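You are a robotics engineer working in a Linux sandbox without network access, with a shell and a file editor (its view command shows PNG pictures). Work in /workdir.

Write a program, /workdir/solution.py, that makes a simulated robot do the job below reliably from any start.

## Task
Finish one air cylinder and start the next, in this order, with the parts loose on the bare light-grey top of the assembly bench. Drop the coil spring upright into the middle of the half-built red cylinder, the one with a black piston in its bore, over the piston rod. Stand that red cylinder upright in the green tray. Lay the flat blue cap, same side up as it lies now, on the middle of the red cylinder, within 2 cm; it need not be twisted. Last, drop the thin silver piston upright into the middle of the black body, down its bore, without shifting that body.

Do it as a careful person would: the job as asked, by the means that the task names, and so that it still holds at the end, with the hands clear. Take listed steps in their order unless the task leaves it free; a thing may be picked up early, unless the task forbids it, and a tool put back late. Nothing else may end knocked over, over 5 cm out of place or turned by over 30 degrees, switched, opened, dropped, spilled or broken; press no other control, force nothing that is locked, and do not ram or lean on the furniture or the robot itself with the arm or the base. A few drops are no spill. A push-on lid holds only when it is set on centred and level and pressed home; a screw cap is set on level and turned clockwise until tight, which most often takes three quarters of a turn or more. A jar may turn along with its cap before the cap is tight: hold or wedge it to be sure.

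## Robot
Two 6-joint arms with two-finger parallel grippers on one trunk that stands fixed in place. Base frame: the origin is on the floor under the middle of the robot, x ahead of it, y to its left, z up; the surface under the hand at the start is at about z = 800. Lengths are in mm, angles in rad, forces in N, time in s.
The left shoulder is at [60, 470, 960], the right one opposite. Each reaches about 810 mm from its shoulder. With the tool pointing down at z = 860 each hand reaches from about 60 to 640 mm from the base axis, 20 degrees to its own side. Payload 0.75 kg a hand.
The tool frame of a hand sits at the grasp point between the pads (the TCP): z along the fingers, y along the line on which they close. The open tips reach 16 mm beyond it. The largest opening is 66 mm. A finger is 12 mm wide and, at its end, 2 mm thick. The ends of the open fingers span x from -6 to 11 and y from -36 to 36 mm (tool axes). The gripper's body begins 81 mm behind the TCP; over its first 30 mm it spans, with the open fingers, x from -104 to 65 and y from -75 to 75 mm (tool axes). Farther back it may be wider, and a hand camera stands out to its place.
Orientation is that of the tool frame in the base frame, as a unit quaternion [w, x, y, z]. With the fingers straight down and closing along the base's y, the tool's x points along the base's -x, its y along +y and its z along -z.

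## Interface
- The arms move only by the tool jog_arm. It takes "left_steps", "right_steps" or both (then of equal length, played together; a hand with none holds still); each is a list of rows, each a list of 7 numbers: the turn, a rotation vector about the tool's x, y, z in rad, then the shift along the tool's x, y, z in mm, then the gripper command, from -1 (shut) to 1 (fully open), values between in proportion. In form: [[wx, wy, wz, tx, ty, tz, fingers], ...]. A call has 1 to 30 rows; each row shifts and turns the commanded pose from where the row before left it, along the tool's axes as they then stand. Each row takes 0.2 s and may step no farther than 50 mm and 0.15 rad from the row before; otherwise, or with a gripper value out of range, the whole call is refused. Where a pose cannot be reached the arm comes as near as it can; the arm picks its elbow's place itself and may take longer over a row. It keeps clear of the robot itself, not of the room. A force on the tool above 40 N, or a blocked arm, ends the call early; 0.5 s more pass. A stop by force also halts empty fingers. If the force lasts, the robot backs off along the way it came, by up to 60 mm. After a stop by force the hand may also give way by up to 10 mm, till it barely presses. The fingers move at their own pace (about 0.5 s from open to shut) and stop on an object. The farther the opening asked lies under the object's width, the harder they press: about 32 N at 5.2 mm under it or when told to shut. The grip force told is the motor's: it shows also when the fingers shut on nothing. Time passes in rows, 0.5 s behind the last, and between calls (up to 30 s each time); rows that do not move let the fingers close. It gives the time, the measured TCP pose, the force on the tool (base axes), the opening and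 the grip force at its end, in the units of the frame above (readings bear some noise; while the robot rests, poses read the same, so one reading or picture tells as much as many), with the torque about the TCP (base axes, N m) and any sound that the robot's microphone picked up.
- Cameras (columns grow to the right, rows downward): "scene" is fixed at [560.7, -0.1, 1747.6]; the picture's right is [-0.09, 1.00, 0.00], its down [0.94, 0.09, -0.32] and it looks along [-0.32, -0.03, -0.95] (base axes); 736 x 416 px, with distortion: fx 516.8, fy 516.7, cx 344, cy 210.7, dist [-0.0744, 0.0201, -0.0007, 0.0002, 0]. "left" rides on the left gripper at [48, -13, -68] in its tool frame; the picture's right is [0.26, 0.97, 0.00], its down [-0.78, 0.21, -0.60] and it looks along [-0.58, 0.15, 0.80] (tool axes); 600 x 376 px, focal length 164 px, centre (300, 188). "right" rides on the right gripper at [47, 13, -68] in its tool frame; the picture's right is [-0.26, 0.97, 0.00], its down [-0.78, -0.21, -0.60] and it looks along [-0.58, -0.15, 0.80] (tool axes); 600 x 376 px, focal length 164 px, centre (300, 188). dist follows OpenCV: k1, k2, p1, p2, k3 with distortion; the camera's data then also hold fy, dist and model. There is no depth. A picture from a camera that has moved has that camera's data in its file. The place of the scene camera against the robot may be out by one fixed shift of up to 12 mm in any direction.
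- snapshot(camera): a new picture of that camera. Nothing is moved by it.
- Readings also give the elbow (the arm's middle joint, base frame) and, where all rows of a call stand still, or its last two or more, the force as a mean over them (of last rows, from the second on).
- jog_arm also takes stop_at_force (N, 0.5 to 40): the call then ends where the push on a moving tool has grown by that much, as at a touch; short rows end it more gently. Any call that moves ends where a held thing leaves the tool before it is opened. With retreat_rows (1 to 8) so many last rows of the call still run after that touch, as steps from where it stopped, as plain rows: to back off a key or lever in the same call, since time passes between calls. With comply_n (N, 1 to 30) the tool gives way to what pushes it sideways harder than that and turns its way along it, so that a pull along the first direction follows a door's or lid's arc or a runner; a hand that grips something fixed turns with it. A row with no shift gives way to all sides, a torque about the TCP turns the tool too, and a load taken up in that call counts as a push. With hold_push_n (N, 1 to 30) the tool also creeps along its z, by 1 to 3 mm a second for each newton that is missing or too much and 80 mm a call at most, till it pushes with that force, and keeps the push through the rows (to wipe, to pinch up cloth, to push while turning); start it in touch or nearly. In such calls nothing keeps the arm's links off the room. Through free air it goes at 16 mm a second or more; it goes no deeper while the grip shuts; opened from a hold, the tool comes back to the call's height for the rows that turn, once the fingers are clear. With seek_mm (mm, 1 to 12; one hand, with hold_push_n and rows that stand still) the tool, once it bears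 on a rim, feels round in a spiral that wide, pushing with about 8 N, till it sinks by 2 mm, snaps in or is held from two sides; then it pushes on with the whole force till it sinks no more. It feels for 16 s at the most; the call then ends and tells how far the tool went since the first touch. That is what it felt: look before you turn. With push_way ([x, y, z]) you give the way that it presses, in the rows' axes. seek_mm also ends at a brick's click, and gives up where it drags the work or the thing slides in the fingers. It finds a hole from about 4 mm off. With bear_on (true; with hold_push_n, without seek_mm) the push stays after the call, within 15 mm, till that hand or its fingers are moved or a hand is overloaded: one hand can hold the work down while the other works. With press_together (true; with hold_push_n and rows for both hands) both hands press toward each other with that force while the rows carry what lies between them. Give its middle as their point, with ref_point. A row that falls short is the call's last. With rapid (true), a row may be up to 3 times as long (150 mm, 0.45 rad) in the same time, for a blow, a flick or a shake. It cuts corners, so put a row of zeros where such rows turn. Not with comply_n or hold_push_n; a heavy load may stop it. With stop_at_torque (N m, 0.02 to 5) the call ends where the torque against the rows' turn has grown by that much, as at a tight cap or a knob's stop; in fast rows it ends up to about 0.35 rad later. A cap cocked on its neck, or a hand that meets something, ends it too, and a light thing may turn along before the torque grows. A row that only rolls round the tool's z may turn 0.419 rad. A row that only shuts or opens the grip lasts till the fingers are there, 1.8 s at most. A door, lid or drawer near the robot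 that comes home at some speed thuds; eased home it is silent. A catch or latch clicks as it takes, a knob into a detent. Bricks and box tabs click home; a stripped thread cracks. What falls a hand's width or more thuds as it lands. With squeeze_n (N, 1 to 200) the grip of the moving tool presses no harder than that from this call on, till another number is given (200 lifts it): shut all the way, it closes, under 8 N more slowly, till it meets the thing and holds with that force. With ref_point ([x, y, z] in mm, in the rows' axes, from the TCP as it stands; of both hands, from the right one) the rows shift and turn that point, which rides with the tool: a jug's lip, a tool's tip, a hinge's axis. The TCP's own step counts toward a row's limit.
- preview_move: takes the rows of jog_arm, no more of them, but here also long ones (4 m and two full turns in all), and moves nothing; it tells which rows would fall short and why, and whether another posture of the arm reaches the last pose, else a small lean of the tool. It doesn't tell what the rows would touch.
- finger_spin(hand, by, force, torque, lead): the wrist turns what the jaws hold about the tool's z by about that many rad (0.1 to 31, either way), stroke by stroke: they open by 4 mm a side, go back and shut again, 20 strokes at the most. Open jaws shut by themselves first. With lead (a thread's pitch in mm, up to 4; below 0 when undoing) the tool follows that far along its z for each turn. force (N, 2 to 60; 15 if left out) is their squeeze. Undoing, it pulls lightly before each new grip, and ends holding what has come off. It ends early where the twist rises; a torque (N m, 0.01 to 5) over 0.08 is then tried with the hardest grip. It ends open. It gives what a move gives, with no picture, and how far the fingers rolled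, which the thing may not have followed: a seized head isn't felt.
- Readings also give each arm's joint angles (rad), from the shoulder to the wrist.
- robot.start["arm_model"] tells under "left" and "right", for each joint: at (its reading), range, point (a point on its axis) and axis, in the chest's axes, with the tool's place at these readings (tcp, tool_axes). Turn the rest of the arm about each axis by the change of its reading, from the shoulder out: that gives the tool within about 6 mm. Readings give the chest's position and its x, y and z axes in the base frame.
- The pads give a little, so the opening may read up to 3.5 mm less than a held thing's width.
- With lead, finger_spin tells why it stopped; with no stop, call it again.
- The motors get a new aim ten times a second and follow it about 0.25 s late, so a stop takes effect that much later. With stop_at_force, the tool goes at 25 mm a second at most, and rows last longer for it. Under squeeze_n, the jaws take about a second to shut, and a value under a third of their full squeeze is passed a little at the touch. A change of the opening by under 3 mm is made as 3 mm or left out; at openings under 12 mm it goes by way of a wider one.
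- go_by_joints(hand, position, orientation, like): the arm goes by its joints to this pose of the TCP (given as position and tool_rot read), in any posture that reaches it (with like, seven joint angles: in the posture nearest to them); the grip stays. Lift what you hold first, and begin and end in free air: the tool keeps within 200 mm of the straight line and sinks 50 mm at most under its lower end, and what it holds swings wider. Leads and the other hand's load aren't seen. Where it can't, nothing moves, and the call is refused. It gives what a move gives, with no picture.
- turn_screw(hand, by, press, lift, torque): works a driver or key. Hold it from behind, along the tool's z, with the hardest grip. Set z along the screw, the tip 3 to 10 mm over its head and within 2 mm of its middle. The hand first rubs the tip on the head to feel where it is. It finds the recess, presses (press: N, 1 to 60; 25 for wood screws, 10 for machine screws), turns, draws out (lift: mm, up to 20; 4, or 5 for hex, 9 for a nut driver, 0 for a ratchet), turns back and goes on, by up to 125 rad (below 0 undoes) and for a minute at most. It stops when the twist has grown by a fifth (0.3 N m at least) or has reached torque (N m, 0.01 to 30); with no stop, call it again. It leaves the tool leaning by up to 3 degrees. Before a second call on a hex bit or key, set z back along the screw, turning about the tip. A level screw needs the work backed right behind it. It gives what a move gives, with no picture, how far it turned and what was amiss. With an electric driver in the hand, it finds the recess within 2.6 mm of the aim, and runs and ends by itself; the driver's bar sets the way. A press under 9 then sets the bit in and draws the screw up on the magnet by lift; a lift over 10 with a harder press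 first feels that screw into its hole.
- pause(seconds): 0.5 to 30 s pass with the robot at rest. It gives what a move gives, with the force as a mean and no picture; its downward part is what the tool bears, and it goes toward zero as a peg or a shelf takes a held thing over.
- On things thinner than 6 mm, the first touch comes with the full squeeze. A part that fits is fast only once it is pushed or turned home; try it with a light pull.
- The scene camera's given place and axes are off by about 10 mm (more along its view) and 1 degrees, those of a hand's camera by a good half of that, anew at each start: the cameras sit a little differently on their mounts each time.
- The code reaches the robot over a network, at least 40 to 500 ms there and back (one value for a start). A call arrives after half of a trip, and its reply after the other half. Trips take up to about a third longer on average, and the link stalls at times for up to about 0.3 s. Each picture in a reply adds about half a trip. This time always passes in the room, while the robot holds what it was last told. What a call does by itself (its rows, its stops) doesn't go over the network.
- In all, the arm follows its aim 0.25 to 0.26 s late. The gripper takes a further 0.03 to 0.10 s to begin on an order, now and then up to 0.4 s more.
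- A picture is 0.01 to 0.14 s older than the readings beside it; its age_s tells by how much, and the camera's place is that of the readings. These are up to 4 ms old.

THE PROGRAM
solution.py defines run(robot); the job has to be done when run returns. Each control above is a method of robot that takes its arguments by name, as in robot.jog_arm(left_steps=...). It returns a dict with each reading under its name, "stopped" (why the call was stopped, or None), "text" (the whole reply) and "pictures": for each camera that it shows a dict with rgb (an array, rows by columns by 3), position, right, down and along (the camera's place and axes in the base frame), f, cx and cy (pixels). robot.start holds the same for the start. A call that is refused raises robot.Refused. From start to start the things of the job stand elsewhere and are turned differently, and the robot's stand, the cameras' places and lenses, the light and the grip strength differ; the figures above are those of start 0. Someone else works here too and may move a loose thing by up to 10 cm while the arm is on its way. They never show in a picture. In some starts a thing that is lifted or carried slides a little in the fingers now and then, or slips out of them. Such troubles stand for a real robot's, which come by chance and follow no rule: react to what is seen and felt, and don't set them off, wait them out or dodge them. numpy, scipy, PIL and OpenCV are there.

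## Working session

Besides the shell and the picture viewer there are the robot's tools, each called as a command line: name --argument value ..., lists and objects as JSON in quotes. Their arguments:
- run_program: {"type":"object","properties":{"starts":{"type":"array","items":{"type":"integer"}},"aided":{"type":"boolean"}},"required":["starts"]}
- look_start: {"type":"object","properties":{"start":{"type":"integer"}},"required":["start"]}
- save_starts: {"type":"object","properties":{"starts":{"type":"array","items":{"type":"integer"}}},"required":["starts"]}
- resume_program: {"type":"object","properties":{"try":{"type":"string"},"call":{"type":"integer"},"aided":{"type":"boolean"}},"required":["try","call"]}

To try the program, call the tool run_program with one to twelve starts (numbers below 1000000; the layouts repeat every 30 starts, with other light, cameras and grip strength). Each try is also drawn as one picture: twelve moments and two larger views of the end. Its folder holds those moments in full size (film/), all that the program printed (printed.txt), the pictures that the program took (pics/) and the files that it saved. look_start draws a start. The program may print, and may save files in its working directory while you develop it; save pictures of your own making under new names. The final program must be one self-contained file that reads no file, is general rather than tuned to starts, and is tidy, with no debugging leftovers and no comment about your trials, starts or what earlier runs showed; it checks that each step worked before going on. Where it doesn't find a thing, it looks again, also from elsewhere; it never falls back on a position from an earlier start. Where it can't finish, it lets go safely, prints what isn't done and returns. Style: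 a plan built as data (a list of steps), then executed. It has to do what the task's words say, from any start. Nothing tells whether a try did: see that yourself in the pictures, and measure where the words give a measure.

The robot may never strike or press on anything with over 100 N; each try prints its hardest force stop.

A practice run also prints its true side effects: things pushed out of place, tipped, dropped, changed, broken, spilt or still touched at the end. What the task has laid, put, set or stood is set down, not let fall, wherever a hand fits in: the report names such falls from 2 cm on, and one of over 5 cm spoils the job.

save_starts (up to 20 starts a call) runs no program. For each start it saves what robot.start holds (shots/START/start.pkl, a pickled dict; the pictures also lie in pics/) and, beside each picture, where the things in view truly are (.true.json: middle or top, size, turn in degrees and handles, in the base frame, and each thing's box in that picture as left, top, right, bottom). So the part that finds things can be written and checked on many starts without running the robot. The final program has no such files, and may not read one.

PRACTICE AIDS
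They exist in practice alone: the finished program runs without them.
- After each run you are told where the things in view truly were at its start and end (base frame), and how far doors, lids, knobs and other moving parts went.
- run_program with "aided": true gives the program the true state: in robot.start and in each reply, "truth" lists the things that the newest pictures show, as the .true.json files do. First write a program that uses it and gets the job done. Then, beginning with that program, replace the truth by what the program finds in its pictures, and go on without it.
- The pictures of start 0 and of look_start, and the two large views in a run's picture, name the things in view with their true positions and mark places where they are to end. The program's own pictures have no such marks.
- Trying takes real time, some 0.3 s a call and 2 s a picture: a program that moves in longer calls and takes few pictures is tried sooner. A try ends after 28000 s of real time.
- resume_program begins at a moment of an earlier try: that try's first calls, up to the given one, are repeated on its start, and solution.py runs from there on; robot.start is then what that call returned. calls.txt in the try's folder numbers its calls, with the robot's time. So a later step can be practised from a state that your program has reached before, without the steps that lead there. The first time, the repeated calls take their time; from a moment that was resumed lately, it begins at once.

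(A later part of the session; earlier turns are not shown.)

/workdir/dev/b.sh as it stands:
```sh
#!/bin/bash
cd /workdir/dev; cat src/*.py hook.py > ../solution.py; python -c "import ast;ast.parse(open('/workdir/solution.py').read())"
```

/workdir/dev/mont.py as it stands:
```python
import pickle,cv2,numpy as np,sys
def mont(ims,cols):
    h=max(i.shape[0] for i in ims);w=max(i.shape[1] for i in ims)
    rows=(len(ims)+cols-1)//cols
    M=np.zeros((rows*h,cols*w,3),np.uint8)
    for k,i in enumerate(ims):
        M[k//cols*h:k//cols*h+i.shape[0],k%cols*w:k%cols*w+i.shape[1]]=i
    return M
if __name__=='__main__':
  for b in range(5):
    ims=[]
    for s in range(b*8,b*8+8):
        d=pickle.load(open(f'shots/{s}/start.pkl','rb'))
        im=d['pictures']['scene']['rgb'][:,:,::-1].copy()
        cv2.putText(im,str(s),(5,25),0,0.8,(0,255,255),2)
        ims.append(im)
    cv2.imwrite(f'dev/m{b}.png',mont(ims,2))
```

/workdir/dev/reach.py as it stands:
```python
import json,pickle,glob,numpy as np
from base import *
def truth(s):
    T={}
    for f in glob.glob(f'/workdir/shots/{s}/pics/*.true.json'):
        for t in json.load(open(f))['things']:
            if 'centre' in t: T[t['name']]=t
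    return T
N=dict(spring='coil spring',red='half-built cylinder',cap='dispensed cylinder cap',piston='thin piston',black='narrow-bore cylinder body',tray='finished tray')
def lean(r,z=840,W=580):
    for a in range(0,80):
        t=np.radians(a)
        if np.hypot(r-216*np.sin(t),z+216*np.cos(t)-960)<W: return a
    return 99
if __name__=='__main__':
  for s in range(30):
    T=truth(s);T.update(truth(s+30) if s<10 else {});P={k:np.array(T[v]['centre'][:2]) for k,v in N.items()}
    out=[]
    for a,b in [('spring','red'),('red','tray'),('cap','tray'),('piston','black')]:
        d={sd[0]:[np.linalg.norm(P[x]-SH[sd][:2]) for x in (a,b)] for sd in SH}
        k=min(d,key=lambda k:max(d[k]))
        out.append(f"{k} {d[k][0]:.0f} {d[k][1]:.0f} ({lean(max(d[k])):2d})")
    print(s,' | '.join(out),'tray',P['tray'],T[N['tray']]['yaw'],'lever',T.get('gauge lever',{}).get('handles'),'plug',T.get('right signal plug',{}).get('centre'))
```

run_program --starts '[90,91,92,93,94,95,96,97,98,99,100,101]'

```text
start 90: the program ran to its end; ended at 313 s after 276 calls; force stops 0; side effects: none; picture: runs/022_start90/film.png
truly, at the start (base frame, mm): coil spring middle [526.0, 78.0, 807.0], turned -141.0 degrees; half-built cylinder middle [475.0, 50.0, 812.0], turned -90.0 degrees; finished tray top [448.0, -218.0, 803.0], turned 133.0 degrees; dispensed cylinder cap middle [299.0, 30.0, 804.0], turned 59.0 degrees; thin piston middle [282.0, 207.0, 810.0], turned -44.0 degrees; narrow-bore cylinder body middle [501.0, 213.0, 811.0], turned 100.0 degrees; finished tray middle [448.0, -218.0, 807.0], turned 133.0 degrees; wide piston middle [475.0, 50.0, 813.0], turned -105.0 degrees; gauge lever middle [657.0, -323.0, 940.0], turned to -0.0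 degrees (shut 0.0, open 55.0); left signal plug middle [707.0, 317.0, 851.0], turned -90.0 degrees; right signal plug middle [707.0, -38.0, 851.0], turned -90.0 degrees; left signal cable middle [740.0, 351.0, 858.0]; right signal cable middle [741.0, -11.0, 862.0]
truly, at the end (base frame, mm): half-built cylinder middle [453.0, -214.0, 816.0], turned -114.0 degrees; finished tray top [448.0, -218.0, 803.0], turned 133.0 degrees; dispensed cylinder cap middle [453.0, -214.0, 830.0], turned 28.0 degrees; thin piston middle [501.0, 212.0, 813.0], turned -29.0 degrees; narrow-bore cylinder body middle [501.0, 213.0, 811.0], turned 100.0 degrees; finished tray middle [448.0, -218.0, 807.0], turned 133.0 degrees; gauge lever middle [657.0, -323.0, 940.0], turned to -0.0 degrees (shut 0.0, open 55.0)
truly, parts that move: gauge lever turns from 0 (shut) to 55 (open) degrees: -0 at the start, -0 to -0 on the way, -0 at the end; right plug front thumb screw turns from 0 (shut) to 270 (open) degrees: 0 at the start, 0 to 0 on the way, 0 at the end; right plug rear thumb screw turns from 0 (shut) to 270 (open) degrees: 0 at the start, 0 to 0 on the way, 0 at the end; gauge foot slides from 0 (shut) to 58 (open) mm: -0 at the start, -0 to -0 on the way, -0 at the end; leak tester guard turns from 0 (shut) to 100 (open) degrees: 0 at the start, 0 to 0 on the way, 0 at the end; test key slides from 0 (shut) to 3 (open) mm: -0 at the start, -0 to -0 on the way, -0 at the end; spring shuttle slides from 0 (shut) to 76 (open) mm: 0 at the start, 0 to 0 on the way, 0 at the end

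start 91: the program ran to its end; ended at 294 s after 286 calls; force stops 0; side effects: none; picture: runs/022_start91/film.png
truly, at the start (base frame, mm): coil spring middle [587.0, 287.0, 807.0], turned -75.0 degrees; half-built cylinder middle [475.0, 188.0, 812.0], turned -90.0 degrees; finished tray top [437.0, 22.0, 803.0], turned -3.0 degrees; dispensed cylinder cap middle [290.0, 146.0, 804.0], turned 42.0 degrees; thin piston middle [344.0, 320.0, 810.0], turned 112.0 degrees; narrow-bore cylinder body middle [428.0, 393.0, 811.0], turned 157.0 degrees; wide piston middle [475.0, 188.0, 813.0], turned -105.0 degrees; leak tester guard middle [716.0, -430.0, 867.0], turned to 0.0 degrees (shut 0.0, open 100.0); test key middle [706.0, -490.0, 845.0], slid to -0.0 (shut 0.0, open 3.0); parts scale tare button middle [517.0, -765.0, 819.0], slid to -0.0 (shut 0.0, open 2.0); parts scale middle [603.0, -710.0, 809.0], turned -90.0 degrees; left plug front thumb screw middle [684.0, 367.0, 860.0], turned to 0.0 degrees (shut 0.0, open 270.0); cleaning brush middle [775.0, -580.0, 817.0], turned -90.0 degrees
truly, at the end (base frame, mm): half-built cylinder middle [435.0, 20.0, 816.0], turned -105.0 degrees; finished tray top [437.0, 22.0, 803.0], turned -3.0 degrees; dispensed cylinder cap middle [435.0, 20.0, 830.0], turned 50.0 degrees; thin piston middle [428.0, 392.0, 813.0], turned 125.0 degrees; narrow-bore cylinder body middle [428.0, 392.0, 811.0], turned 157.0 degrees
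truly, parts that move: leak tester guard turns from 0 (shut) to 100 (open) degrees: 0 at the start, 0 to 0 on the way, 0 at the end; test key slides from 0 (shut) to 3 (open) mm: -0 at the start, -0 to -0 on the way, -0 at the end; parts scale tare button slides from 0 (shut) to 2 (open) mm: -0 at the start, -0 to -0 on the way, -0 at the end; left plug front thumb screw turns from 0 (shut) to 270 (open) degrees: 0 at the start, 0 to 0 on the way, 0 at the end; left plug rear thumb screw turns from 0 (shut) to 270 (open) degrees: 0 at the start, 0 to 0 on the way, 0 at the end; gauge lever turns from 0 (shut) to 55 (open) degrees: -0 at the start, -0 to -0 on the way, -0 at the end; right plug front thumb screw turns from 0 (shut) to 270 (open) degrees: 0 at the start, 0 to 0 on the way, 0 at the end; right plug rear thumb screw turns from 0 (shut) to 270 (open) degrees: 0 at the start, 0 to 0 on the way, 0 at the end

start 92: the program ran to its end; ended at 288 s after 264 calls; force stops 0; side effects: none; picture: runs/022_start92/film.png
truly, at the start (base frame, mm): half-built cylinder middle [475.0, -161.0, 812.0], turned -90.0 degrees; finished tray top [525.0, -468.0, 803.0], turned -109.0 degrees; dispensed cylinder cap middle [492.0, -224.0, 804.0], turned -10.0 degrees; thin piston middle [365.0, 42.0, 810.0], turned -88.0 degrees; narrow-bore cylinder body middle [519.0, -33.0, 811.0], turned -33.0 degrees; wide piston middle [475.0, -161.0, 813.0], turned -105.0 degrees; gauge lever middle [657.0, -373.0, 940.0], turned to -0.0 degrees (shut 0.0, open 55.0); finished tray middle [525.0, -468.0, 807.0], turned -109.0 degrees; right signal plug middle [707.0, -88.0, 851.0], turned -90.0 degrees; right plug rear thumb screw middle [730.0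, -88.0, 860.0], turned to 0.0 degrees (shut 0.0, open 270.0); right signal cable middle [741.0, -61.0, 862.0]; gauge zero key middle [710.0, -417.0, 961.0], slid to -0.0 (shut 0.0, open 3.0); left signal plug middle [707.0, 267.0, 851.0], turned -90.0 degrees
truly, at the end (base frame, mm): coil spring middle [525.0, -470.0, 819.0], turned 48.0 degrees; half-built cylinder middle [525.0, -469.0, 816.0], turned -127.0 degrees; finished tray top [525.0, -468.0, 803.0], turned -108.0 degrees; dispensed cylinder cap middle [525.0, -469.0, 830.0], turned -16.0 degrees; thin piston middle [521.0, -32.0, 813.0], turned -101.0 degrees; narrow-bore cylinder body middle [521.0, -32.0, 811.0], turned -34.0 degrees; wide piston middle [526.0, -470.0, 817.0], turned -143.0 degrees; finished tray middle [525.0, -468.0, 807.0], turned -108.0 degrees; gauge lever middle [657.0, -373.0, 940.0], turned to -0.0 degrees (shut 0.0, open 55.0)
truly, parts that move: gauge lever turns from 0 (shut) to 55 (open) degrees: -0 at the start, -0 to -0 on the way, -0 at the end; right plug rear thumb screw turns from 0 (shut) to 270 (open) degrees: 0 at the start, 0 to 0 on the way, 0 at the end; gauge zero key slides from 0 (shut) to 3 (open) mm: -0 at the start, -0 to -0 on the way, -0 at the end; right plug front thumb screw turns from 0 (shut) to 270 (open) degrees: 0 at the start, 0 to 0 on the way, 0 at the end; gauge foot slides from 0 (shut) to 58 (open) mm: -0 at the start, -0 to -0 on the way, -0 at the end; leak tester guard turns from 0 (shut) to 100 (open) degrees: 0 at the start, 0 to 0 on the way, 0 at the end; test key slides from 0 (shut) to 3 (open) mm: -0 at the start, -0 to -0 on the way, -0 at the end; spring feed key slides from 0 (shut) to 3 (open) mm: -0 at the start, -0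 to -0 on the way, -0 at the end
While trying to drop the thin piston into the black body: the piston part was not at its place.

start 93: the program ran to its end; ended at 283 s after 259 calls; force stops 0; side effects: none; picture: runs/022_start93/film.png
truly, at the start (base frame, mm): coil spring middle [503.0, 410.0, 807.0], turned -150.0 degrees; half-built cylinder middle [425.0, 205.0, 812.0], turned -90.0 degrees; finished tray top [432.0, -31.0, 803.0], turned -2.0 degrees; dispensed cylinder cap middle [278.0, 143.0, 804.0], turned -123.0 degrees; thin piston middle [367.0, 208.0, 810.0], turned 160.0 degrees; narrow-bore cylinder body middle [397.0, 411.0, 811.0], turned -35.0 degrees; finished tray middle [432.0, -31.0, 807.0], turned -2.0 degrees; wide piston middle [425.0, 205.0, 813.0], turned -105.0 degrees; right plug front thumb screw middle [634.0, 12.0, 860.0], turned to 0.0 degrees (shut 0.0, open 270.0); right signal plug middle [657.0, 12.0, 851.0], turned -90.0 degrees; wide-bore cylinder body middle [648.0, 565.0, 981.0], turned -78.0 degrees; right signal cable middle [691.0, 39.0, 862.0]; gauge lever middle [607.0, -273.0, 940.0], turned to -0.0 degrees (shut 0.0, open 55.0); left signal plug middle [657.0, 367.0, 851.0], turned -90.0 degrees; workpiece pallet middle [705.0, 598.0, 954.0], turned -90.0 degrees; left plug rear thumb screw middle [680.0, 367.0, 860.0], turned to 0.0 degrees (shut 0.0, open 270.0)
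truly, at the end (base frame, mm): half-built cylinder middle [430.0, -33.0, 816.0], turned -107.0 degrees; finished tray top [432.0, -31.0, 803.0], turned -2.0 degrees; dispensed cylinder cap middle [430.0, -33.0, 830.0], turned -127.0 degrees; thin piston middle [397.0, 411.0, 813.0], turned -170.0 degrees; narrow-bore cylinder body middle [397.0, 411.0, 811.0], turned -35.0 degrees; wide-bore cylinder body middle [648.0, 565.0, 981.0], turned -78.0 degrees
truly, parts that move: right plug front thumb screw turns from 0 (shut) to 270 (open) degrees: 0 at the start, 0 to 0 on the way, 0 at the end; gauge lever turns from 0 (shut) to 55 (open) degrees: -0 at the start, -0 to -0 on the way, -0 at the end; left plug rear thumb screw turns from 0 (shut) to 270 (open) degrees: 0 at the start, 0 to 0 on the way, 0 at the end; gauge foot slides from 0 (shut) to 58 (open) mm: -0 at the start, -0 to -0 on the way, -0 at the end; left plug front thumb screw turns from 0 (shut) to 270 (open) degrees: 0 at the start, 0 to 0 on the way, 0 at the end; spring shuttle slides from 0 (shut) to 76 (open) mm: 0 at the start, 0 to 0 on the way, 0 at the end
While trying to drop the thin piston into the black body: the piston part was not at its place.

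start 94: the program ran to its end; ended at 320 s after 259 calls; force stops 0; side effects: none; picture: runs/022_start94/film.png
truly, at the start (base frame, mm): coil spring middle [354.0, 223.0, 807.0], turned -18.0 degrees; half-built cylinder middle [425.0, 212.0, 812.0], turned -90.0 degrees; finished tray top [417.0, -19.0, 803.0], turned 18.0 degrees; dispensed cylinder cap middle [262.0, 226.0, 804.0], turned 111.0 degrees; thin piston middle [215.0, 385.0, 810.0], turned -73.0 degrees; narrow-bore cylinder body middle [352.0, 398.0, 811.0], turned 158.0 degrees; finished tray middle [417.0, -19.0, 807.0], turned 18.0 degrees; wide piston middle [425.0, 212.0, 813.0], turned -105.0 degrees; right plug front thumb screw middle [634.0, 12.0, 860.0], turned to 0.0 degrees (shut 0.0, open 270.0); right signal plug middle [657.0, 12.0, 851.0], turned -90.0 degrees; left plug front thumb screw middle [634.0, 367.0, 860.0], turned to 0.0 degrees (shut 0.0, open 270.0); wide-bore cylinder body middle [647.0, 565.0, 981.0], turned -78.0 degrees; right signal cable middle [691.0, 39.0, 862.0]; left signal plug middle [657.0, 367.0, 851.0], turned -90.0 degrees; left signal cable middle [690.0, 401.0, 858.0]
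truly, at the end (base frame, mm): half-built cylinder middle [414.0, -22.0, 816.0], turned -107.0 degrees; finished tray top [417.0, -19.0, 803.0], turned 18.0 degrees; dispensed cylinder cap middle [414.0, -22.0, 830.0], turned -26.0 degrees; thin piston middle [352.0, 397.0, 813.0], turned 132.0 degrees; narrow-bore cylinder body middle [352.0, 397.0, 811.0], turned 158.0 degrees; wide-bore cylinder body middle [647.0, 565.0, 981.0], turned -78.0 degrees; left plug front thumb screw middle [634.0, 367.0, 860.0], turned to 0.0 degrees (shut 0.0, open 270.0)
truly, parts that move: right plug front thumb screw turns from 0 (shut) to 270 (open) degrees: 0 at the start, 0 to 0 on the way, 0 at the end; left plug front thumb screw turns from 0 (shut) to 270 (open) degrees: 0 at the start, 0 to 0 on the way, 0 at the end; gauge foot slides from 0 (shut) to 58 (open) mm: -0 at the start, -0 to -0 on the way, -0 at the end; leak tester guard turns from 0 (shut) to 100 (open) degrees: 0 at the start, 0 to 0 on the way, 0 at the end; spring shuttle slides from 0 (shut) to 76 (open) mm: 0 at the start, 0 to 0 on the way, 0 at the end
While trying to drop the coil spring into the red cylinder: the spring part was not at its place.

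start 95: the program ran to its end; ended at 314 s after 273 calls; force stops 0; side effects: none; picture: runs/022_start95/film.png
truly, at the start (base frame, mm): coil spring middle [334.0, 45.0, 807.0], turned 127.0 degrees; half-built cylinder middle [360.0, -23.0, 812.0], turned -90.0 degrees; finished tray top [455.0, -339.0, 803.0], turned 23.0 degrees; dispensed cylinder cap middle [290.0, -127.0, 804.0], turned 61.0 degrees; thin piston middle [263.0, -57.0, 810.0], turned -4.0 degrees; narrow-bore cylinder body middle [418.0, 143.0, 811.0], turned -48.0 degrees; wide piston middle [360.0, -23.0, 813.0], turned -105.0 degrees; finished tray middle [455.0, -339.0, 807.0], turned 23.0 degrees; gauge lever middle [657.0, -323.0, 940.0], turned to -0.0 degrees (shut 0.0, open 55.0)
truly, at the end (base frame, mm): half-built cylinder middle [454.0, -339.0, 816.0], turned -128.0 degrees; finished tray top [455.0, -339.0, 803.0], turned 23.0 degrees; dispensed cylinder cap middle [454.0, -339.0, 830.0], turned 22.0 degrees; thin piston middle [419.0, 143.0, 813.0], turned 24.0 degrees; narrow-bore cylinder body middle [418.0, 143.0, 811.0], turned -48.0 degrees; finished tray middle [455.0, -339.0, 807.0], turned 23.0 degrees
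truly, parts that move: gauge lever turns from 0 (shut) to 55 (open) degrees: -0 at the start, -0 to -0 on the way, -0 at the end; gauge foot slides from 0 (shut) to 58 (open) mm: -0 at the start, -0 to -0 on the way, -0 at the end

start 96: the program ran to its end; ended at 321 s after 273 calls; force stops 0; side effects: none; picture: runs/022_start96/film.png
truly, at the start (base frame, mm): coil spring middle [410.0, -176.0, 807.0], turned 137.0 degrees; half-built cylinder middle [475.0, -163.0, 812.0], turned -90.0 degrees; finished tray top [464.0, -314.0, 803.0], turned -119.0 degrees; dispensed cylinder cap middle [290.0, -299.0, 804.0], turned 165.0 degrees; thin piston middle [523.0, -30.0, 810.0], turned 98.0 degrees; narrow-bore cylinder body middle [561.0, 90.0, 811.0], turned -108.0 degrees; finished tray middle [464.0, -314.0, 807.0], turned -119.0 degrees; wide piston middle [475.0, -163.0, 813.0], turned -105.0 degrees; gauge lever middle [657.0, -372.0, 940.0], turned to -0.0 degrees (shut 0.0, open 55.0); right signal plug middle [707.0, -88.0, 851.0], turned -90.0 degrees; right signal cable middle [741.0, -61.0, 862.0]; left signal plug middle [707.0, 267.0, 851.0], turned -90.0 degrees; gauge foot middle [708.0, -407.0, 848.0], slid to -0.0 (shut 0.0, open 58.0)
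truly, at the end (base frame, mm): half-built cylinder middle [468.0, -312.0, 816.0], turned -93.0 degrees; finished tray top [464.0, -314.0, 803.0], turned -119.0 degrees; dispensed cylinder cap middle [468.0, -312.0, 830.0], turned 150.0 degrees; thin piston middle [567.0, 87.0, 832.0], turned 119.0 degrees; narrow-bore cylinder body middle [561.0, 89.0, 811.0], turned -108.0 degrees; finished tray middle [464.0, -314.0, 807.0], turned -119.0 degrees; gauge lever middle [657.0, -372.0, 940.0], turned to -0.0 degrees (shut 0.0, open 55.0)
truly, parts that move: gauge lever turns from 0 (shut) to 55 (open) degrees: -0 at the start, -0 to -0 on the way, -0 at the end; gauge foot slides from 0 (shut) to 58 (open) mm: -0 at the start, -0 to -0 on the way, -0 at the end; right plug front thumb screw turns from 0 (shut) to 270 (open) degrees: 0 at the start, 0 to 0 on the way, 0 at the end; right plug rear thumb screw turns from 0 (shut) to 270 (open) degrees: 0 at the start, 0 to 0 on the way, 0 at the end; leak tester guard turns from 0 (shut) to 100 (open) degrees: 0 at the start, 0 to 0 on the way, 0 at the end; spring shuttle slides from 0 (shut) to 76 (open) mm: 0 at the start, 0 to 0 on the way, 0 at the end; cap feed key slides from 0 (shut) to 3 (open) mm: -0 at the start, -0 to -0 on the way, -0 at the end; spring feed key slides from 0 (shut) to 3 (open) mm: -0 at the start, -0 to -0 on the way, -0 at the end
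While trying to drop the thin piston into the black body: the black part was not at its place.

start 97: the program ran to its end; ended at 391 s after 320 calls; force stops 0; side effects: none; picture: runs/022_start97/film.png
truly, at the start (base frame, mm): coil spring middle [453.0, 77.0, 807.0], turned 23.0 degrees; half-built cylinder middle [494.0, -23.0, 812.0], turned -90.0 degrees; finished tray top [489.0, -290.0, 803.0], turned -115.0 degrees; dispensed cylinder cap middle [310.0, -176.0, 804.0], turned 130.0 degrees; thin piston middle [333.0, 1.0, 810.0], turned -91.0 degrees; narrow-bore cylinder body middle [436.0, 161.0, 811.0], turned 62.0 degrees; finished tray middle [489.0, -290.0, 807.0], turned -115.0 degrees; wide piston middle [494.0, -23.0, 813.0], turned -105.0 degrees; gauge lever middle [707.0, -323.0, 940.0], turned to -0.0 degrees (shut 0.0, open 55.0)
truly, at the end (base frame, mm): half-built cylinder middle [493.0, -291.0, 816.0], turned -113.0 degrees; finished tray top [489.0, -290.0, 803.0], turned -115.0 degrees; dispensed cylinder cap middle [493.0, -291.0, 830.0], turned 103.0 degrees; thin piston middle [436.0, 161.0, 813.0], turned -69.0 degrees; narrow-bore cylinder body middle [436.0, 161.0, 811.0], turned 62.0 degrees; finished tray middle [489.0, -290.0, 807.0], turned -115.0 degrees
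truly, parts that move: gauge lever turns from 0 (shut) to 55 (open) degrees: -0 at the start, -0 to -0 on the way, -0 at the end; right plug front thumb screw turns from 0 (shut) to 270 (open) degrees: 0 at the start, 0 to 0 on the way, 0 at the end; right plug rear thumb screw turns from 0 (shut) to 270 (open) degrees: 0 at the start, 0 to 0 on the way, 0 at the end
While trying to drop the coil spring into the red cylinder: the spring part is nowhere to be seen.

start 98: the program ran to its end; ended at 286 s after 249 calls; force stops 0; side effects: none; picture: runs/022_start98/film.png
truly, at the start (base frame, mm): coil spring middle [475.0, 8.0, 807.0], turned 133.0 degrees; half-built cylinder middle [475.0, -58.0, 812.0], turned -90.0 degrees; finished tray top [470.0, -234.0, 803.0], turned 42.0 degrees; dispensed cylinder cap middle [305.0, -87.0, 804.0], turned 57.0 degrees; thin piston middle [269.0, 115.0, 810.0], turned 154.0 degrees; narrow-bore cylinder body middle [435.0, 122.0, 811.0], turned 63.0 degrees; finished tray middle [470.0, -234.0, 807.0], turned 42.0 degrees; wide piston middle [475.0, -58.0, 813.0], turned -105.0 degrees; right plug front thumb screw middle [684.0, -238.0, 860.0], turned to 0.0 degrees (shut 0.0, open 270.0); left plug front thumb screw middle [684.0, 117.0, 860.0], turned to 0.0 degrees (shut 0.0, open 270.0); right signal plug middle [707.0, -238.0, 851.0], turned -90.0 degrees; left signal plug middle [707.0, 117.0, 851.0], turned -90.0 degrees; right signal cable middle [741.0, -211.0, 862.0]; left signal cable middle [740.0, 151.0, 858.0]; wide-bore cylinder body middle [698.0, 315.0, 981.0], turned -78.0 degrees; gauge lever middle [656.0, -523.0, 940.0], turned to -0.0 degrees (shut 0.0, open 55.0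)
truly, at the end (base frame, mm): half-built cylinder middle [471.0, -234.0, 816.0], turned -104.0 degrees; finished tray top [470.0, -234.0, 803.0], turned 42.0 degrees; dispensed cylinder cap middle [471.0, -234.0, 830.0], turned 29.0 degrees; thin piston middle [434.0, 124.0, 813.0], turned 169.0 degrees; narrow-bore cylinder body middle [434.0, 123.0, 811.0], turned 63.0 degrees; finished tray middle [470.0, -234.0, 807.0], turned 42.0 degrees
truly, parts that move: right plug front thumb screw turns from 0 (shut) to 270 (open) degrees: 0 at the start, 0 to 0 on the way, 0 at the end; left plug front thumb screw turns from 0 (shut) to 270 (open) degrees: 0 at the start, 0 to 0 on the way, 0 at the end; gauge lever turns from 0 (shut) to 55 (open) degrees: -0 at the start, -0 to -0 on the way, -0 at the end; spring shuttle slides from 0 (shut) to 76 (open) mm: 0 at the start, 0 to 0 on the way, 0 at the end

start 99: the program ran to its end; ended at 379 s after 277 calls; force stops 0; side effects: none; picture: runs/022_start99/film.png
truly, at the start (base frame, mm): coil spring middle [541.0, 164.0, 807.0], turned 15.0 degrees; half-built cylinder middle [525.0, -22.0, 812.0], turned -90.0 degrees; finished tray top [540.0, -297.0, 803.0], turned 162.0 degrees; dispensed cylinder cap middle [471.0, -140.0, 804.0], turned 13.0 degrees; thin piston middle [531.0, 34.0, 810.0], turned 51.0 degrees; narrow-bore cylinder body middle [460.0, 174.0, 811.0], turned -2.0 degrees; wide piston middle [525.0, -22.0, 813.0], turned -105.0 degrees; finished tray middle [540.0, -297.0, 807.0], turned 162.0 degrees; gauge lever middle [707.0, -273.0, 940.0], turned to -0.0 degrees (shut 0.0, open 55.0); wide-bore cylinder body middle [748.0, 565.0, 981.0], turned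 -78.0 degrees
truly, at the end (base frame, mm): half-built cylinder middle [535.0, -295.0, 816.0], turned -116.0 degrees; finished tray top [540.0, -297.0, 803.0], turned 162.0 degrees; dispensed cylinder cap middle [535.0, -295.0, 830.0], turned -1.0 degrees; thin piston middle [460.0, 176.0, 813.0], turned 58.0 degrees; narrow-bore cylinder body middle [459.0, 176.0, 811.0], turned -2.0 degrees; finished tray middle [540.0, -297.0, 807.0], turned 162.0 degrees
truly, parts that move: gauge lever turns from 0 (shut) to 55 (open) degrees: -0 at the start, -0 to -0 on the way, -0 at the end; right plug front thumb screw turns from 0 (shut) to 270 (open) degrees: 0 at the start, 0 to 0 on the way, 0 at the end; gauge foot slides from 0 (shut) to 58 (open) mm: -0 at the start, -0 to -0 on the way, -0 at the end; leak tester guard turns from 0 (shut) to 100 (open) degrees: 0 at the start, 0 to 0 on the way, 0 at the end; test key slides from 0 (shut) to 3 (open) mm: -0 at the start, -0 to -0 on the way, -0 at the end; right plug rear thumb screw turns from 0 (shut) to 270 (open) degrees: 0 at the start, 0 to 0 on the way, 0 at the end; left plug front thumb screw turns from 0 (shut) to 270 (open) degrees: 0 at the start, 0 to 0 on the way, 0 at the end; spring shuttle slides from 0 (shut) to 76 (open) mm: 0 at the start, 0 to 0 on the way, 0 at the end

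start 100: the program ran to its end; ended at 382 s after 251 calls; force stops 0; side effects: none; picture: runs/022_start100/film.png
truly, at the start (base frame, mm): coil spring middle [399.0, 26.0, 807.0], turned -42.0 degrees; half-built cylinder middle [475.0, -53.0, 812.0], turned -90.0 degrees; finished tray top [548.0, -263.0, 803.0], turned -88.0 degrees; dispensed cylinder cap middle [412.0, -176.0, 804.0], turned 46.0 degrees; thin piston middle [383.0, 191.0, 810.0], turned -164.0 degrees; narrow-bore cylinder body middle [421.0, 100.0, 811.0], turned 11.0 degrees; wide piston middle [475.0, -53.0, 813.0], turned -105.0 degrees; finished tray middle [548.0, -263.0, 807.0], turned -88.0 degrees; gauge lever middle [657.0, -322.0, 940.0], turned to -0.0 degrees (shut 0.0, open 55.0); right plug front thumb screw middle [684.0, -38.0, 860.0], turned to 0.0 degrees (shut 0.0, open 270.0); right signal plug middle [707.0, -38.0, 851.0], turned -90.0 degrees
truly, at the end (base frame, mm): half-built cylinder middle [548.0, -262.0, 816.0], turned -109.0 degrees; finished tray top [548.0, -263.0, 803.0], turned -88.0 degrees; dispensed cylinder cap middle [548.0, -262.0, 830.0], turned 29.0 degrees; thin piston middle [421.0, 100.0, 813.0], turned -169.0 degrees; narrow-bore cylinder body middle [421.0, 100.0, 811.0], turned 11.0 degrees; finished tray middle [548.0, -263.0, 807.0], turned -88.0 degrees; gauge lever middle [657.0, -322.0, 940.0], turned to -0.0 degrees (shut 0.0, open 55.0)
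truly, parts that move: gauge lever turns from 0 (shut) to 55 (open) degrees: -0 at the start, -0 to -0 on the way, -0 at the end; right plug front thumb screw turns from 0 (shut) to 270 (open) degrees: 0 at the start, 0 to 0 on the way, 0 at the end; gauge zero key slides from 0 (shut) to 3 (open) mm: -0 at the start, -0 to -0 on the way, -0 at the end; gauge foot slides from 0 (shut) to 58 (open) mm: -0 at the start, -0 to -0 on the way, -0 at the end; leak tester guard turns from 0 (shut) to 100 (open) degrees: 0 at the start, 0 to 0 on the way, 0 at the end; hold-down pad slides from 0 (shut) to 4 (open) mm: -0 at the start, -0 to -0 on the way, -0 at the end; right plug rear thumb screw turns from 0 (shut) to 270 (open) degrees: 0 at the start, 0 to 0 on the way, 0 at the end
While trying to drop the thin piston into the black body: the piston part was not at its place.

start 101: the program ran to its end; ended at 320 s after 275 calls; force stops 0; side effects: none; picture: runs/022_start101/film.png
truly, at the start (base frame, mm): coil spring middle [546.0, 204.0, 807.0], turned -25.0 degrees; half-built cylinder middle [475.0, 83.0, 812.0], turned -90.0 degrees; finished tray top [496.0, -171.0, 803.0], turned -61.0 degrees; dispensed cylinder cap middle [353.0, 118.0, 804.0], turned 14.0 degrees; thin piston middle [331.0, 221.0, 810.0], turned -129.0 degrees; narrow-bore cylinder body middle [459.0, 165.0, 811.0], turned -117.0 degrees; wide piston middle [475.0, 83.0, 813.0], turned -105.0 degrees; finished tray middle [496.0, -171.0, 807.0], turned -61.0 degrees; wide-bore cylinder body middle [697.0, 515.0, 981.0], turned -78.0 degrees; left signal plug middle [707.0, 317.0, 851.0], turned -90.0 degrees; left signal cable middle [740.0, 351.0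, 858.0]
truly, at the end (base frame, mm): half-built cylinder middle [491.0, -171.0, 816.0], turned -105.0 degrees; finished tray top [496.0, -171.0, 803.0], turned -61.0 degrees; dispensed cylinder cap middle [491.0, -171.0, 830.0], turned 21.0 degrees; thin piston middle [459.0, 165.0, 813.0], turned -128.0 degrees; narrow-bore cylinder body middle [459.0, 165.0, 811.0], turned -117.0 degrees; gauge lever middle [657.0, -322.0, 940.0], turned to -0.0 degrees (shut 0.0, open 55.0); finished tray middle [496.0, -171.0, 807.0], turned -61.0 degrees
truly, parts that move: gauge lever turns from 0 (shut) to 55 (open) degrees: -0 at the start, -0 to -0 on the way, -0 at the end; right plug front thumb screw turns from 0 (shut) to 270 (open) degrees: 0 at the start, 0 to 0 on the way, 0 at the end; gauge zero key slides from 0 (shut) to 3 (open) mm: -0 at the start, -0 to -0 on the way, -0 at the end; gauge foot slides from 0 (shut) to 58 (open) mm: -0 at the start, -0 to -0 on the way, -0 at the end; leak tester guard turns from 0 (shut) to 100 (open) degrees: 0 at the start, 0 to 0 on the way, 0 at the end; test key slides from 0 (shut) to 3 (open) mm: -0 at the start, -0 to -0 on the way, -0 at the end; right plug rear thumb screw turns from 0 (shut) to 270 (open) degrees: 0 at the start, 0 to 0 on the way, 0 at the end
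```

```bash
cd /workdir/dev; ls ../runs/022_start96 ../runs/022_start96/pics | head -100 | tr '\n' ' '; cat > m3.py <<'E'
import sys,glob,cv2,numpy as np
# m3.py cols scale run:i,j  (pictures from pics/)
from load import mont
cols,sc=int(sys.argv[1]),float(sys.argv[2]);ims=[]
for a in sys.argv[3:]:
    run,ks=a.split(':');F=sorted(f for f in glob.glob(f'/workdir/runs/{run}/pics/*') if not f.endswith('json'))
    for k in ks.split(','):
        im=cv2.resize(cv2.imread(F[int(k)]),None,fx=sc,fy=sc,interpolation=cv2.INTER_AREA)
        cv2.putText(im,run.split('start')[1]+' '+F[int(k)].split('/')[-1],(3,14),0,0.45,(0,255,255),1);ims.append(im)
cv2.imwrite('a.png',mont(ims,cols))
E
python m3.py 3 0.9 022_start96:-9,-8,-7,-6,-5,-4,-3,-2,-1
```

```text
../runs/022_start96: calls.txt film film.png pics printed.txt solution.py  ../runs/022_start96/pics: 000_left.json 000_left.png 000_right.json 000_right.png 000_scene.json 000_scene.png 011_left.json 011_left.png 014_left.json 014_left.png 016_left.json 016_left.png 019_left.json 019_left.png 021_left.json 021_left.png 024_left.json 024_left.png 030_right.json 030_right.png 033_right.json 033_right.png 035_right.json 035_right.png 038_right.json 038_right.png 041_right.json 041_right.png 045_right.json 045_right.png 053_right.json 053_right.png 066_right.json 066_right.png 077_right.json 077_right.png 087_right.json 087_right.png 097_right.json 097_right.png 099_right.json 099_right.png 104_right.json 104_right.png 109_right.json 109_right.png 130_right.json 130_right.png 157_right.json 157_right.png 159_right.json 159_right.png 164_right.json 164_right.png 170_right.json 170_right.png 184_right.json 184_right.png 217_right.json 217_right.png 223_left.json 223_left.png 227_left.json 227_left.png 238_left.json 238_left.png 251_left.json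 251_left.png 259_left.json 259_left.png 262_left.json 262_left.png 265_left.json 265_left.png 273_left.json 273_left.png 280_left.json 280_left.png 290_left.json 290_left.png 306_left.json 306_left.png 
```

View /workdir/dev/a.png

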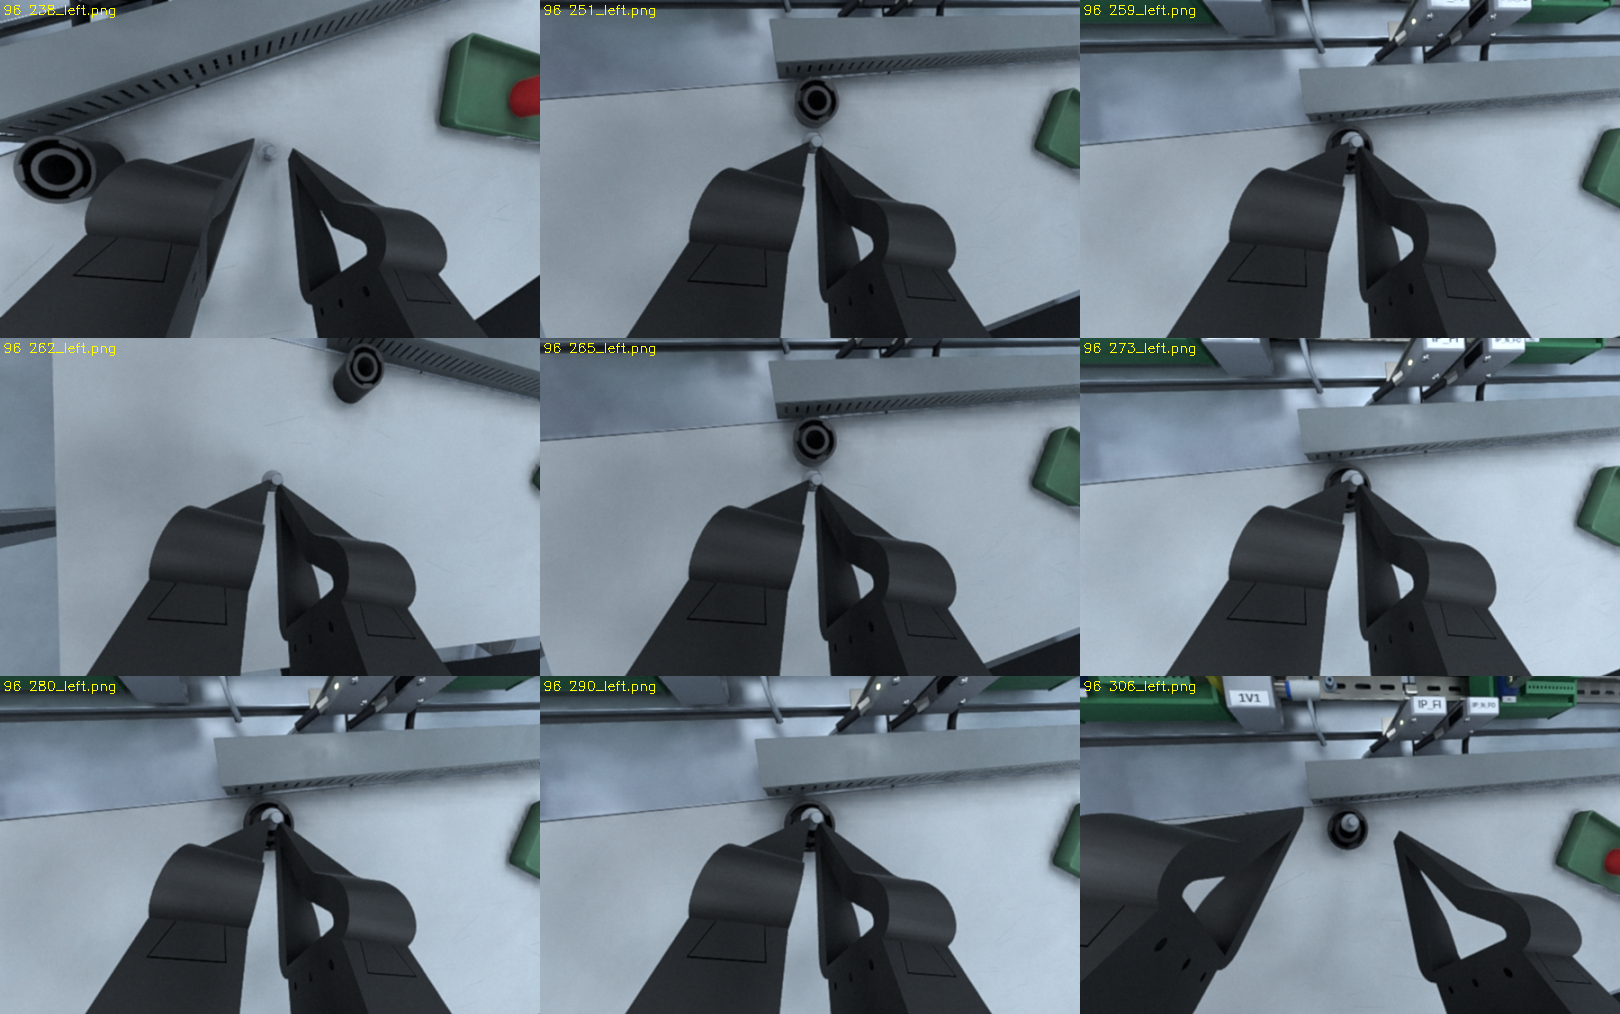

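```bash
cd /workdir/dev; cp ../solution.py old/final_022.py; ./b.sh; cat notes.py; cat tr.py; cat load.py
```

```text
from data import *
import re
# notes.py regex runs
for run in runs(*sys.argv[2:]):
    print(run);n=0
    for e in log(run):
        if e[0]!='note': n+=1
        elif e[1]!='state' and re.search(sys.argv[1],' '.join(str(x) for x in e[1:3] if isinstance(x,str))): print('  ',n,*[('%.2f'%x if isinstance(x,float) else x) for x in e[1:]])
from data import *
# tr.py run from to names : true places at each picture, with notes
run,a,b=sys.argv[1],sys.argv[2],int(sys.argv[3]);V=calibrated(run);k=-1
a=int(a) if a.isdigit() else next(i for i,v in enumerate(V) if v.tag==a)
for e in log(run):
    if e[0]=='snapshot':
        k+=1;v=V[k]
        if a<=k<a+b: print(k,v.tag,v.arm.side[0],'w%.1f'%v.width,'tip',v.arm.tool(v.joints)[0].round().astype(int),*[f"{n}{v.E[n].round().astype(int)}t{v.full[n].get('tilt',0):.0f}" for n in sys.argv[4].split(',') if n in v.E],'sees',*v.tops)
    elif e[0]=='note' and a<=k<a+b and e[1] in('pick','end','slide','bore'): print('     ',*[np.round(x,2) if not isinstance(x,(str,bool)) else x for x in e[1:]])
import glob,pickle,numpy as np,cv2,sys
np.set_printoptions(precision=2,suppress=True,linewidth=190)
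def note(*a): pass
for f in sorted(glob.glob('/workdir/dev/src/*.py')): exec(compile(open(f).read(),f,'exec'))
from reach import N
from mont import mont
class Fake:
    def __init__(s,st): s.start=st
    def pause(s,**k): return s.start
    def snapshot(s,**k): return s.start
import functools
@functools.lru_cache(2)
def log(run):
    L=pickle.load(open(f'/workdir/runs/{run}/log.pkl','rb'))
    if L[1][0]=='pause':
        st=dict(L[3][2]);st['pictures']={**L[2][2]['pictures'],**L[4][2]['pictures']};st['truth']=L[0][2].get('truth',[])
        L=[('start',{},st)]+[('pause',{},st)]*4+L[5:]
    return L
def shot(s): return pickle.load(open(f'/workdir/shots/{s}/start.pkl','rb'))
def views(run):
    L=log(run);st=L[0][2];arms={s:Arm(Fake(st),s) for s in('left','right')};V=[];tag=None;T={}
    for e in L:
        if e[0]=='note':
            if len(e)==2: tag=e[1]
            continue
        T.update({t['name']:t for t in e[2].get('truth',[]) if 'centre' in t})
        if e[0]=='snapshot':
            c=e[1]['camera']
            if c in arms:
                v=View(arms[c],e[2]['pictures'][c]);v.tag=tag;v.T={k:np.array(T[n]['centre']) for k,n in N.items() if n in T};v.full={k:T[n] for k,n in N.items() if n in T};V.append(v)
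        elif 'left_position' in e[2]:
            for a in arms.values(): a.read(e[2])
    return arms,V
def fused(a,o):
    s=a.side;q0=np.delete(o[s+'_joint angles'],2);p=np.array(o[s+'_position']);w,x,y,z=o[s+'_tool_rot'];R=Rotation.from_quat([x,y,z,w]).as_matrix()
    def e(q):
        t,B=a.forward(q);return np.r_[(t-p)/0.07,Rotation.from_matrix(B@R.T).as_rotvec()/0.0008,(q-q0)/0.0005]
    r=e(q0);J=np.array([(e(q0+1e-6*d)-r)/1e-6 for d in np.eye(6)]).T
    return q0-np.linalg.lstsq(J,r,rcond=None)[0]
def moves(run):
    L=log(run);st=L[0][2];arms={s:Arm(Fake(st),s) for s in('left','right')};out=[];tag=None
    for e in L:
        if e[0]=='note':
            if len(e)==2: tag=e[1]
        elif e[0]=='go_by_joints':
            w,x,y,z=e[1]['orientation'];arms[e[1]['hand']].aim=(np.array(e[1]['position']),Rotation.from_quat([x,y,z,w]).as_matrix())
        elif e[0]=='jog_arm':
            for s,a in arms.items():
                if s+'_steps' not in e[1]: continue
                p,R=a.aim;Q=[]
                for r in e[1][s+'_steps']: p=p+R@r[3:6];R=R@Rotation.from_rotvec(r[:3]).as_matrix();Q.append(a.inverse(p,R))
                a.aim=(p,R);out.append(dict(arm=a,tag=tag,Q=np.array(Q),qc=Q[-1],q=fused(a,e[2]),n=len(Q),t=e[2]['clock'],o=e[2]))
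    return out
```

run_program --starts '[96,97]' --aided true

```text
start 96: the program ran to its end; ended at 304 s after 258 calls; force stops 0; side effects: none; picture: runs/023_start96/film.png
truly, at the start (base frame, mm): coil spring middle [410.0, -176.0, 807.0], turned 137.0 degrees; half-built cylinder middle [475.0, -163.0, 812.0], turned -90.0 degrees; finished tray top [464.0, -314.0, 803.0], turned -119.0 degrees; dispensed cylinder cap middle [290.0, -299.0, 804.0], turned 165.0 degrees; thin piston middle [523.0, -30.0, 810.0], turned 98.0 degrees; narrow-bore cylinder body middle [561.0, 90.0, 811.0], turned -108.0 degrees; finished tray middle [464.0, -314.0, 807.0], turned -119.0 degrees; wide piston middle [475.0, -163.0, 813.0], turned -105.0 degrees; gauge lever middle [657.0, -372.0, 940.0], turned to -0.0 degrees (shut 0.0, open 55.0); right signal plug middle [707.0, -88.0, 851.0], turned -90.0 degrees; right signal cable middle [741.0, -61.0, 862.0]; left signal plug middle [707.0, 267.0, 851.0], turned -90.0 degrees; gauge foot middle [708.0, -407.0, 848.0], slid to -0.0 (shut 0.0, open 58.0)
truly, at the end (base frame, mm): half-built cylinder middle [468.0, -316.0, 816.0], turned -94.0 degrees; finished tray top [464.0, -314.0, 803.0], turned -119.0 degrees; dispensed cylinder cap middle [468.0, -316.0, 830.0], turned 151.0 degrees; thin piston middle [561.0, 90.0, 813.0], turned 121.0 degrees; narrow-bore cylinder body middle [561.0, 90.0, 811.0], turned -109.0 degrees; finished tray middle [464.0, -314.0, 807.0], turned -119.0 degrees; gauge lever middle [657.0, -372.0, 940.0], turned to -0.0 degrees (shut 0.0, open 55.0)
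truly, parts that move: gauge lever turns from 0 (shut) to 55 (open) degrees: -0 at the start, -0 to -0 on the way, -0 at the end; gauge foot slides from 0 (shut) to 58 (open) mm: -0 at the start, -0 to -0 on the way, -0 at the end; right plug front thumb screw turns from 0 (shut) to 270 (open) degrees: 0 at the start, 0 to 0 on the way, 0 at the end; right plug rear thumb screw turns from 0 (shut) to 270 (open) degrees: 0 at the start, 0 to 0 on the way, 0 at the end; leak tester guard turns from 0 (shut) to 100 (open) degrees: 0 at the start, 0 to 0 on the way, 0 at the end; spring shuttle slides from 0 (shut) to 76 (open) mm: 0 at the start, 0 to 0 on the way, 0 at the end; cap feed key slides from 0 (shut) to 3 (open) mm: -0 at the start, -0 to -0 on the way, -0 at the end; spring feed key slides from 0 (shut) to 3 (open) mm: -0 at the start, -0 to -0 on the way, -0 at the end
calls 259 pics 34 cpu 17

start 97: the program ran to its end; ended at 323 s after 284 calls; force stops 0; side effects: none; picture: runs/023_start97/film.png
truly, at the start (base frame, mm): coil spring middle [453.0, 77.0, 807.0], turned 23.0 degrees; half-built cylinder middle [494.0, -23.0, 812.0], turned -90.0 degrees; finished tray top [489.0, -290.0, 803.0], turned -115.0 degrees; dispensed cylinder cap middle [310.0, -176.0, 804.0], turned 130.0 degrees; thin piston middle [333.0, 1.0, 810.0], turned -91.0 degrees; narrow-bore cylinder body middle [436.0, 161.0, 811.0], turned 62.0 degrees; finished tray middle [489.0, -290.0, 807.0], turned -115.0 degrees; wide piston middle [494.0, -23.0, 813.0], turned -105.0 degrees; gauge lever middle [707.0, -323.0, 940.0], turned to -0.0 degrees (shut 0.0, open 55.0)
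truly, at the end (base frame, mm): half-built cylinder middle [494.0, -290.0, 816.0], turned -113.0 degrees; finished tray top [489.0, -290.0, 803.0], turned -115.0 degrees; dispensed cylinder cap middle [494.0, -290.0, 830.0], turned 104.0 degrees; thin piston middle [438.0, 161.0, 813.0], turned -69.0 degrees; narrow-bore cylinder body middle [438.0, 160.0, 811.0], turned 62.0 degrees; finished tray middle [489.0, -290.0, 807.0], turned -115.0 degrees
truly, parts that move: gauge lever turns from 0 (shut) to 55 (open) degrees: -0 at the start, -0 to -0 on the way, -0 at the end; right plug front thumb screw turns from 0 (shut) to 270 (open) degrees: 0 at the start, 0 to 0 on the way, 0 at the end; right plug rear thumb screw turns from 0 (shut) to 270 (open) degrees: 0 at the start, 0 to 0 on the way, 0 at the end
While trying to drop the coil spring into the red cylinder: the spring part was not at its place.
calls 285 pics 38 cpu 17
```

```bash
cd /workdir/runs/022_start96; wc calls.txt; sed -n '225,240p' calls.txt | cut -c1-400; cat pics/259_left.json; cd /workdir/dev; python notes.py '^(piston|seen black|gate|end|bore|load|pick|seat)' 023_start96 | tail -32
```

```text
 273 1092 5378 calls.txt
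225 269.3 s jog_arm
226 270.2 s jog_arm
227 270.3 s snapshot
228 272.1 s jog_arm
229 274.6 s jog_arm
230 274.7 s snapshot
231 277.3 s jog_arm
232 277.4 s snapshot
233 279.3 s jog_arm
234 280.2 s go_by_joints
235 281.8 s jog_arm
236 282.8 s jog_arm
237 283.6 s jog_arm
238 284.4 s jog_arm
239 285.4 s jog_arm
240 285.5 s snapshot
{"position": [554.6, 102.7, 934.3], "right": [-0.146, -0.984, 0.1023], "down": [-0.9868, 0.152, 0.0545], "along": [-0.0691, -0.093, -0.9932], "f": 163.7, "cx": 300.0, "cy": 188.0, "age_s": 0.12}   122 gate [ 0.32 -0.31 -5.92]
   127 gate [-0.05 -0.36 -0.47]
   135 end [-1.36 -0.17 -2.06] False
   139 pick cap right 0.30 0.35
   162 load ('cap', array([-1.23, -0.  ,  2.53]), array([ 0.32,  0.01, -0.95]), np.float64(0.3500000000000001))
   163 seat (np.float64(0.0232), 'red', array([0., 0., 0.]), np.float64(0.30000000000000004))
   173 gate [-1.09 -0.09 -7.42]
   177 gate [ 0.03 -0.08 -0.21]
   186 end [-1.12 -0.35 -1.2 ] False
   190 pick piston left 0.20 0.60
   190 piston0
   195 seen black [ 1.17  0.39 -1.04] 0.83
   198 piston2
   199 seen black [ 0.49 -0.52  0.04] 0.28
   206 piston3
   207 seen black [ 0.17 -0.74  0.71] 0.33
   219 load ('piston', array([-5.9 , -0.  ,  8.62]), array([ 0.56, -0.  , -0.83]), np.float64(0.6000000000000002))
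   219 piston4
   220 seat (np.float64(0.6032000000000008), 'black', array([0., 0., 0.]), np.float64(0.30000000000000004))
   221 piston6
   222 seen black [ 0.09 -0.29 -0.1 ] 0.79
   230 piston7
   231 seen black [ 0.31 -0.31 -0.14] 0.28
   231 gate [ 0.27 -0.76 -6.12]
   245 piston8
   246 seen black [ 0.05 -0.2   0.02] 0.29
   246 gate [-0.34 -0.    2.17]
   253 end [0.52 0.63 3.6 ] False
   253 piston9
   255 pistonA
   257 seen black [-0.54 -0.41 -0.52] 0.87
   257 bore piston [ 98.32 112.73 116.28] 0.00
```

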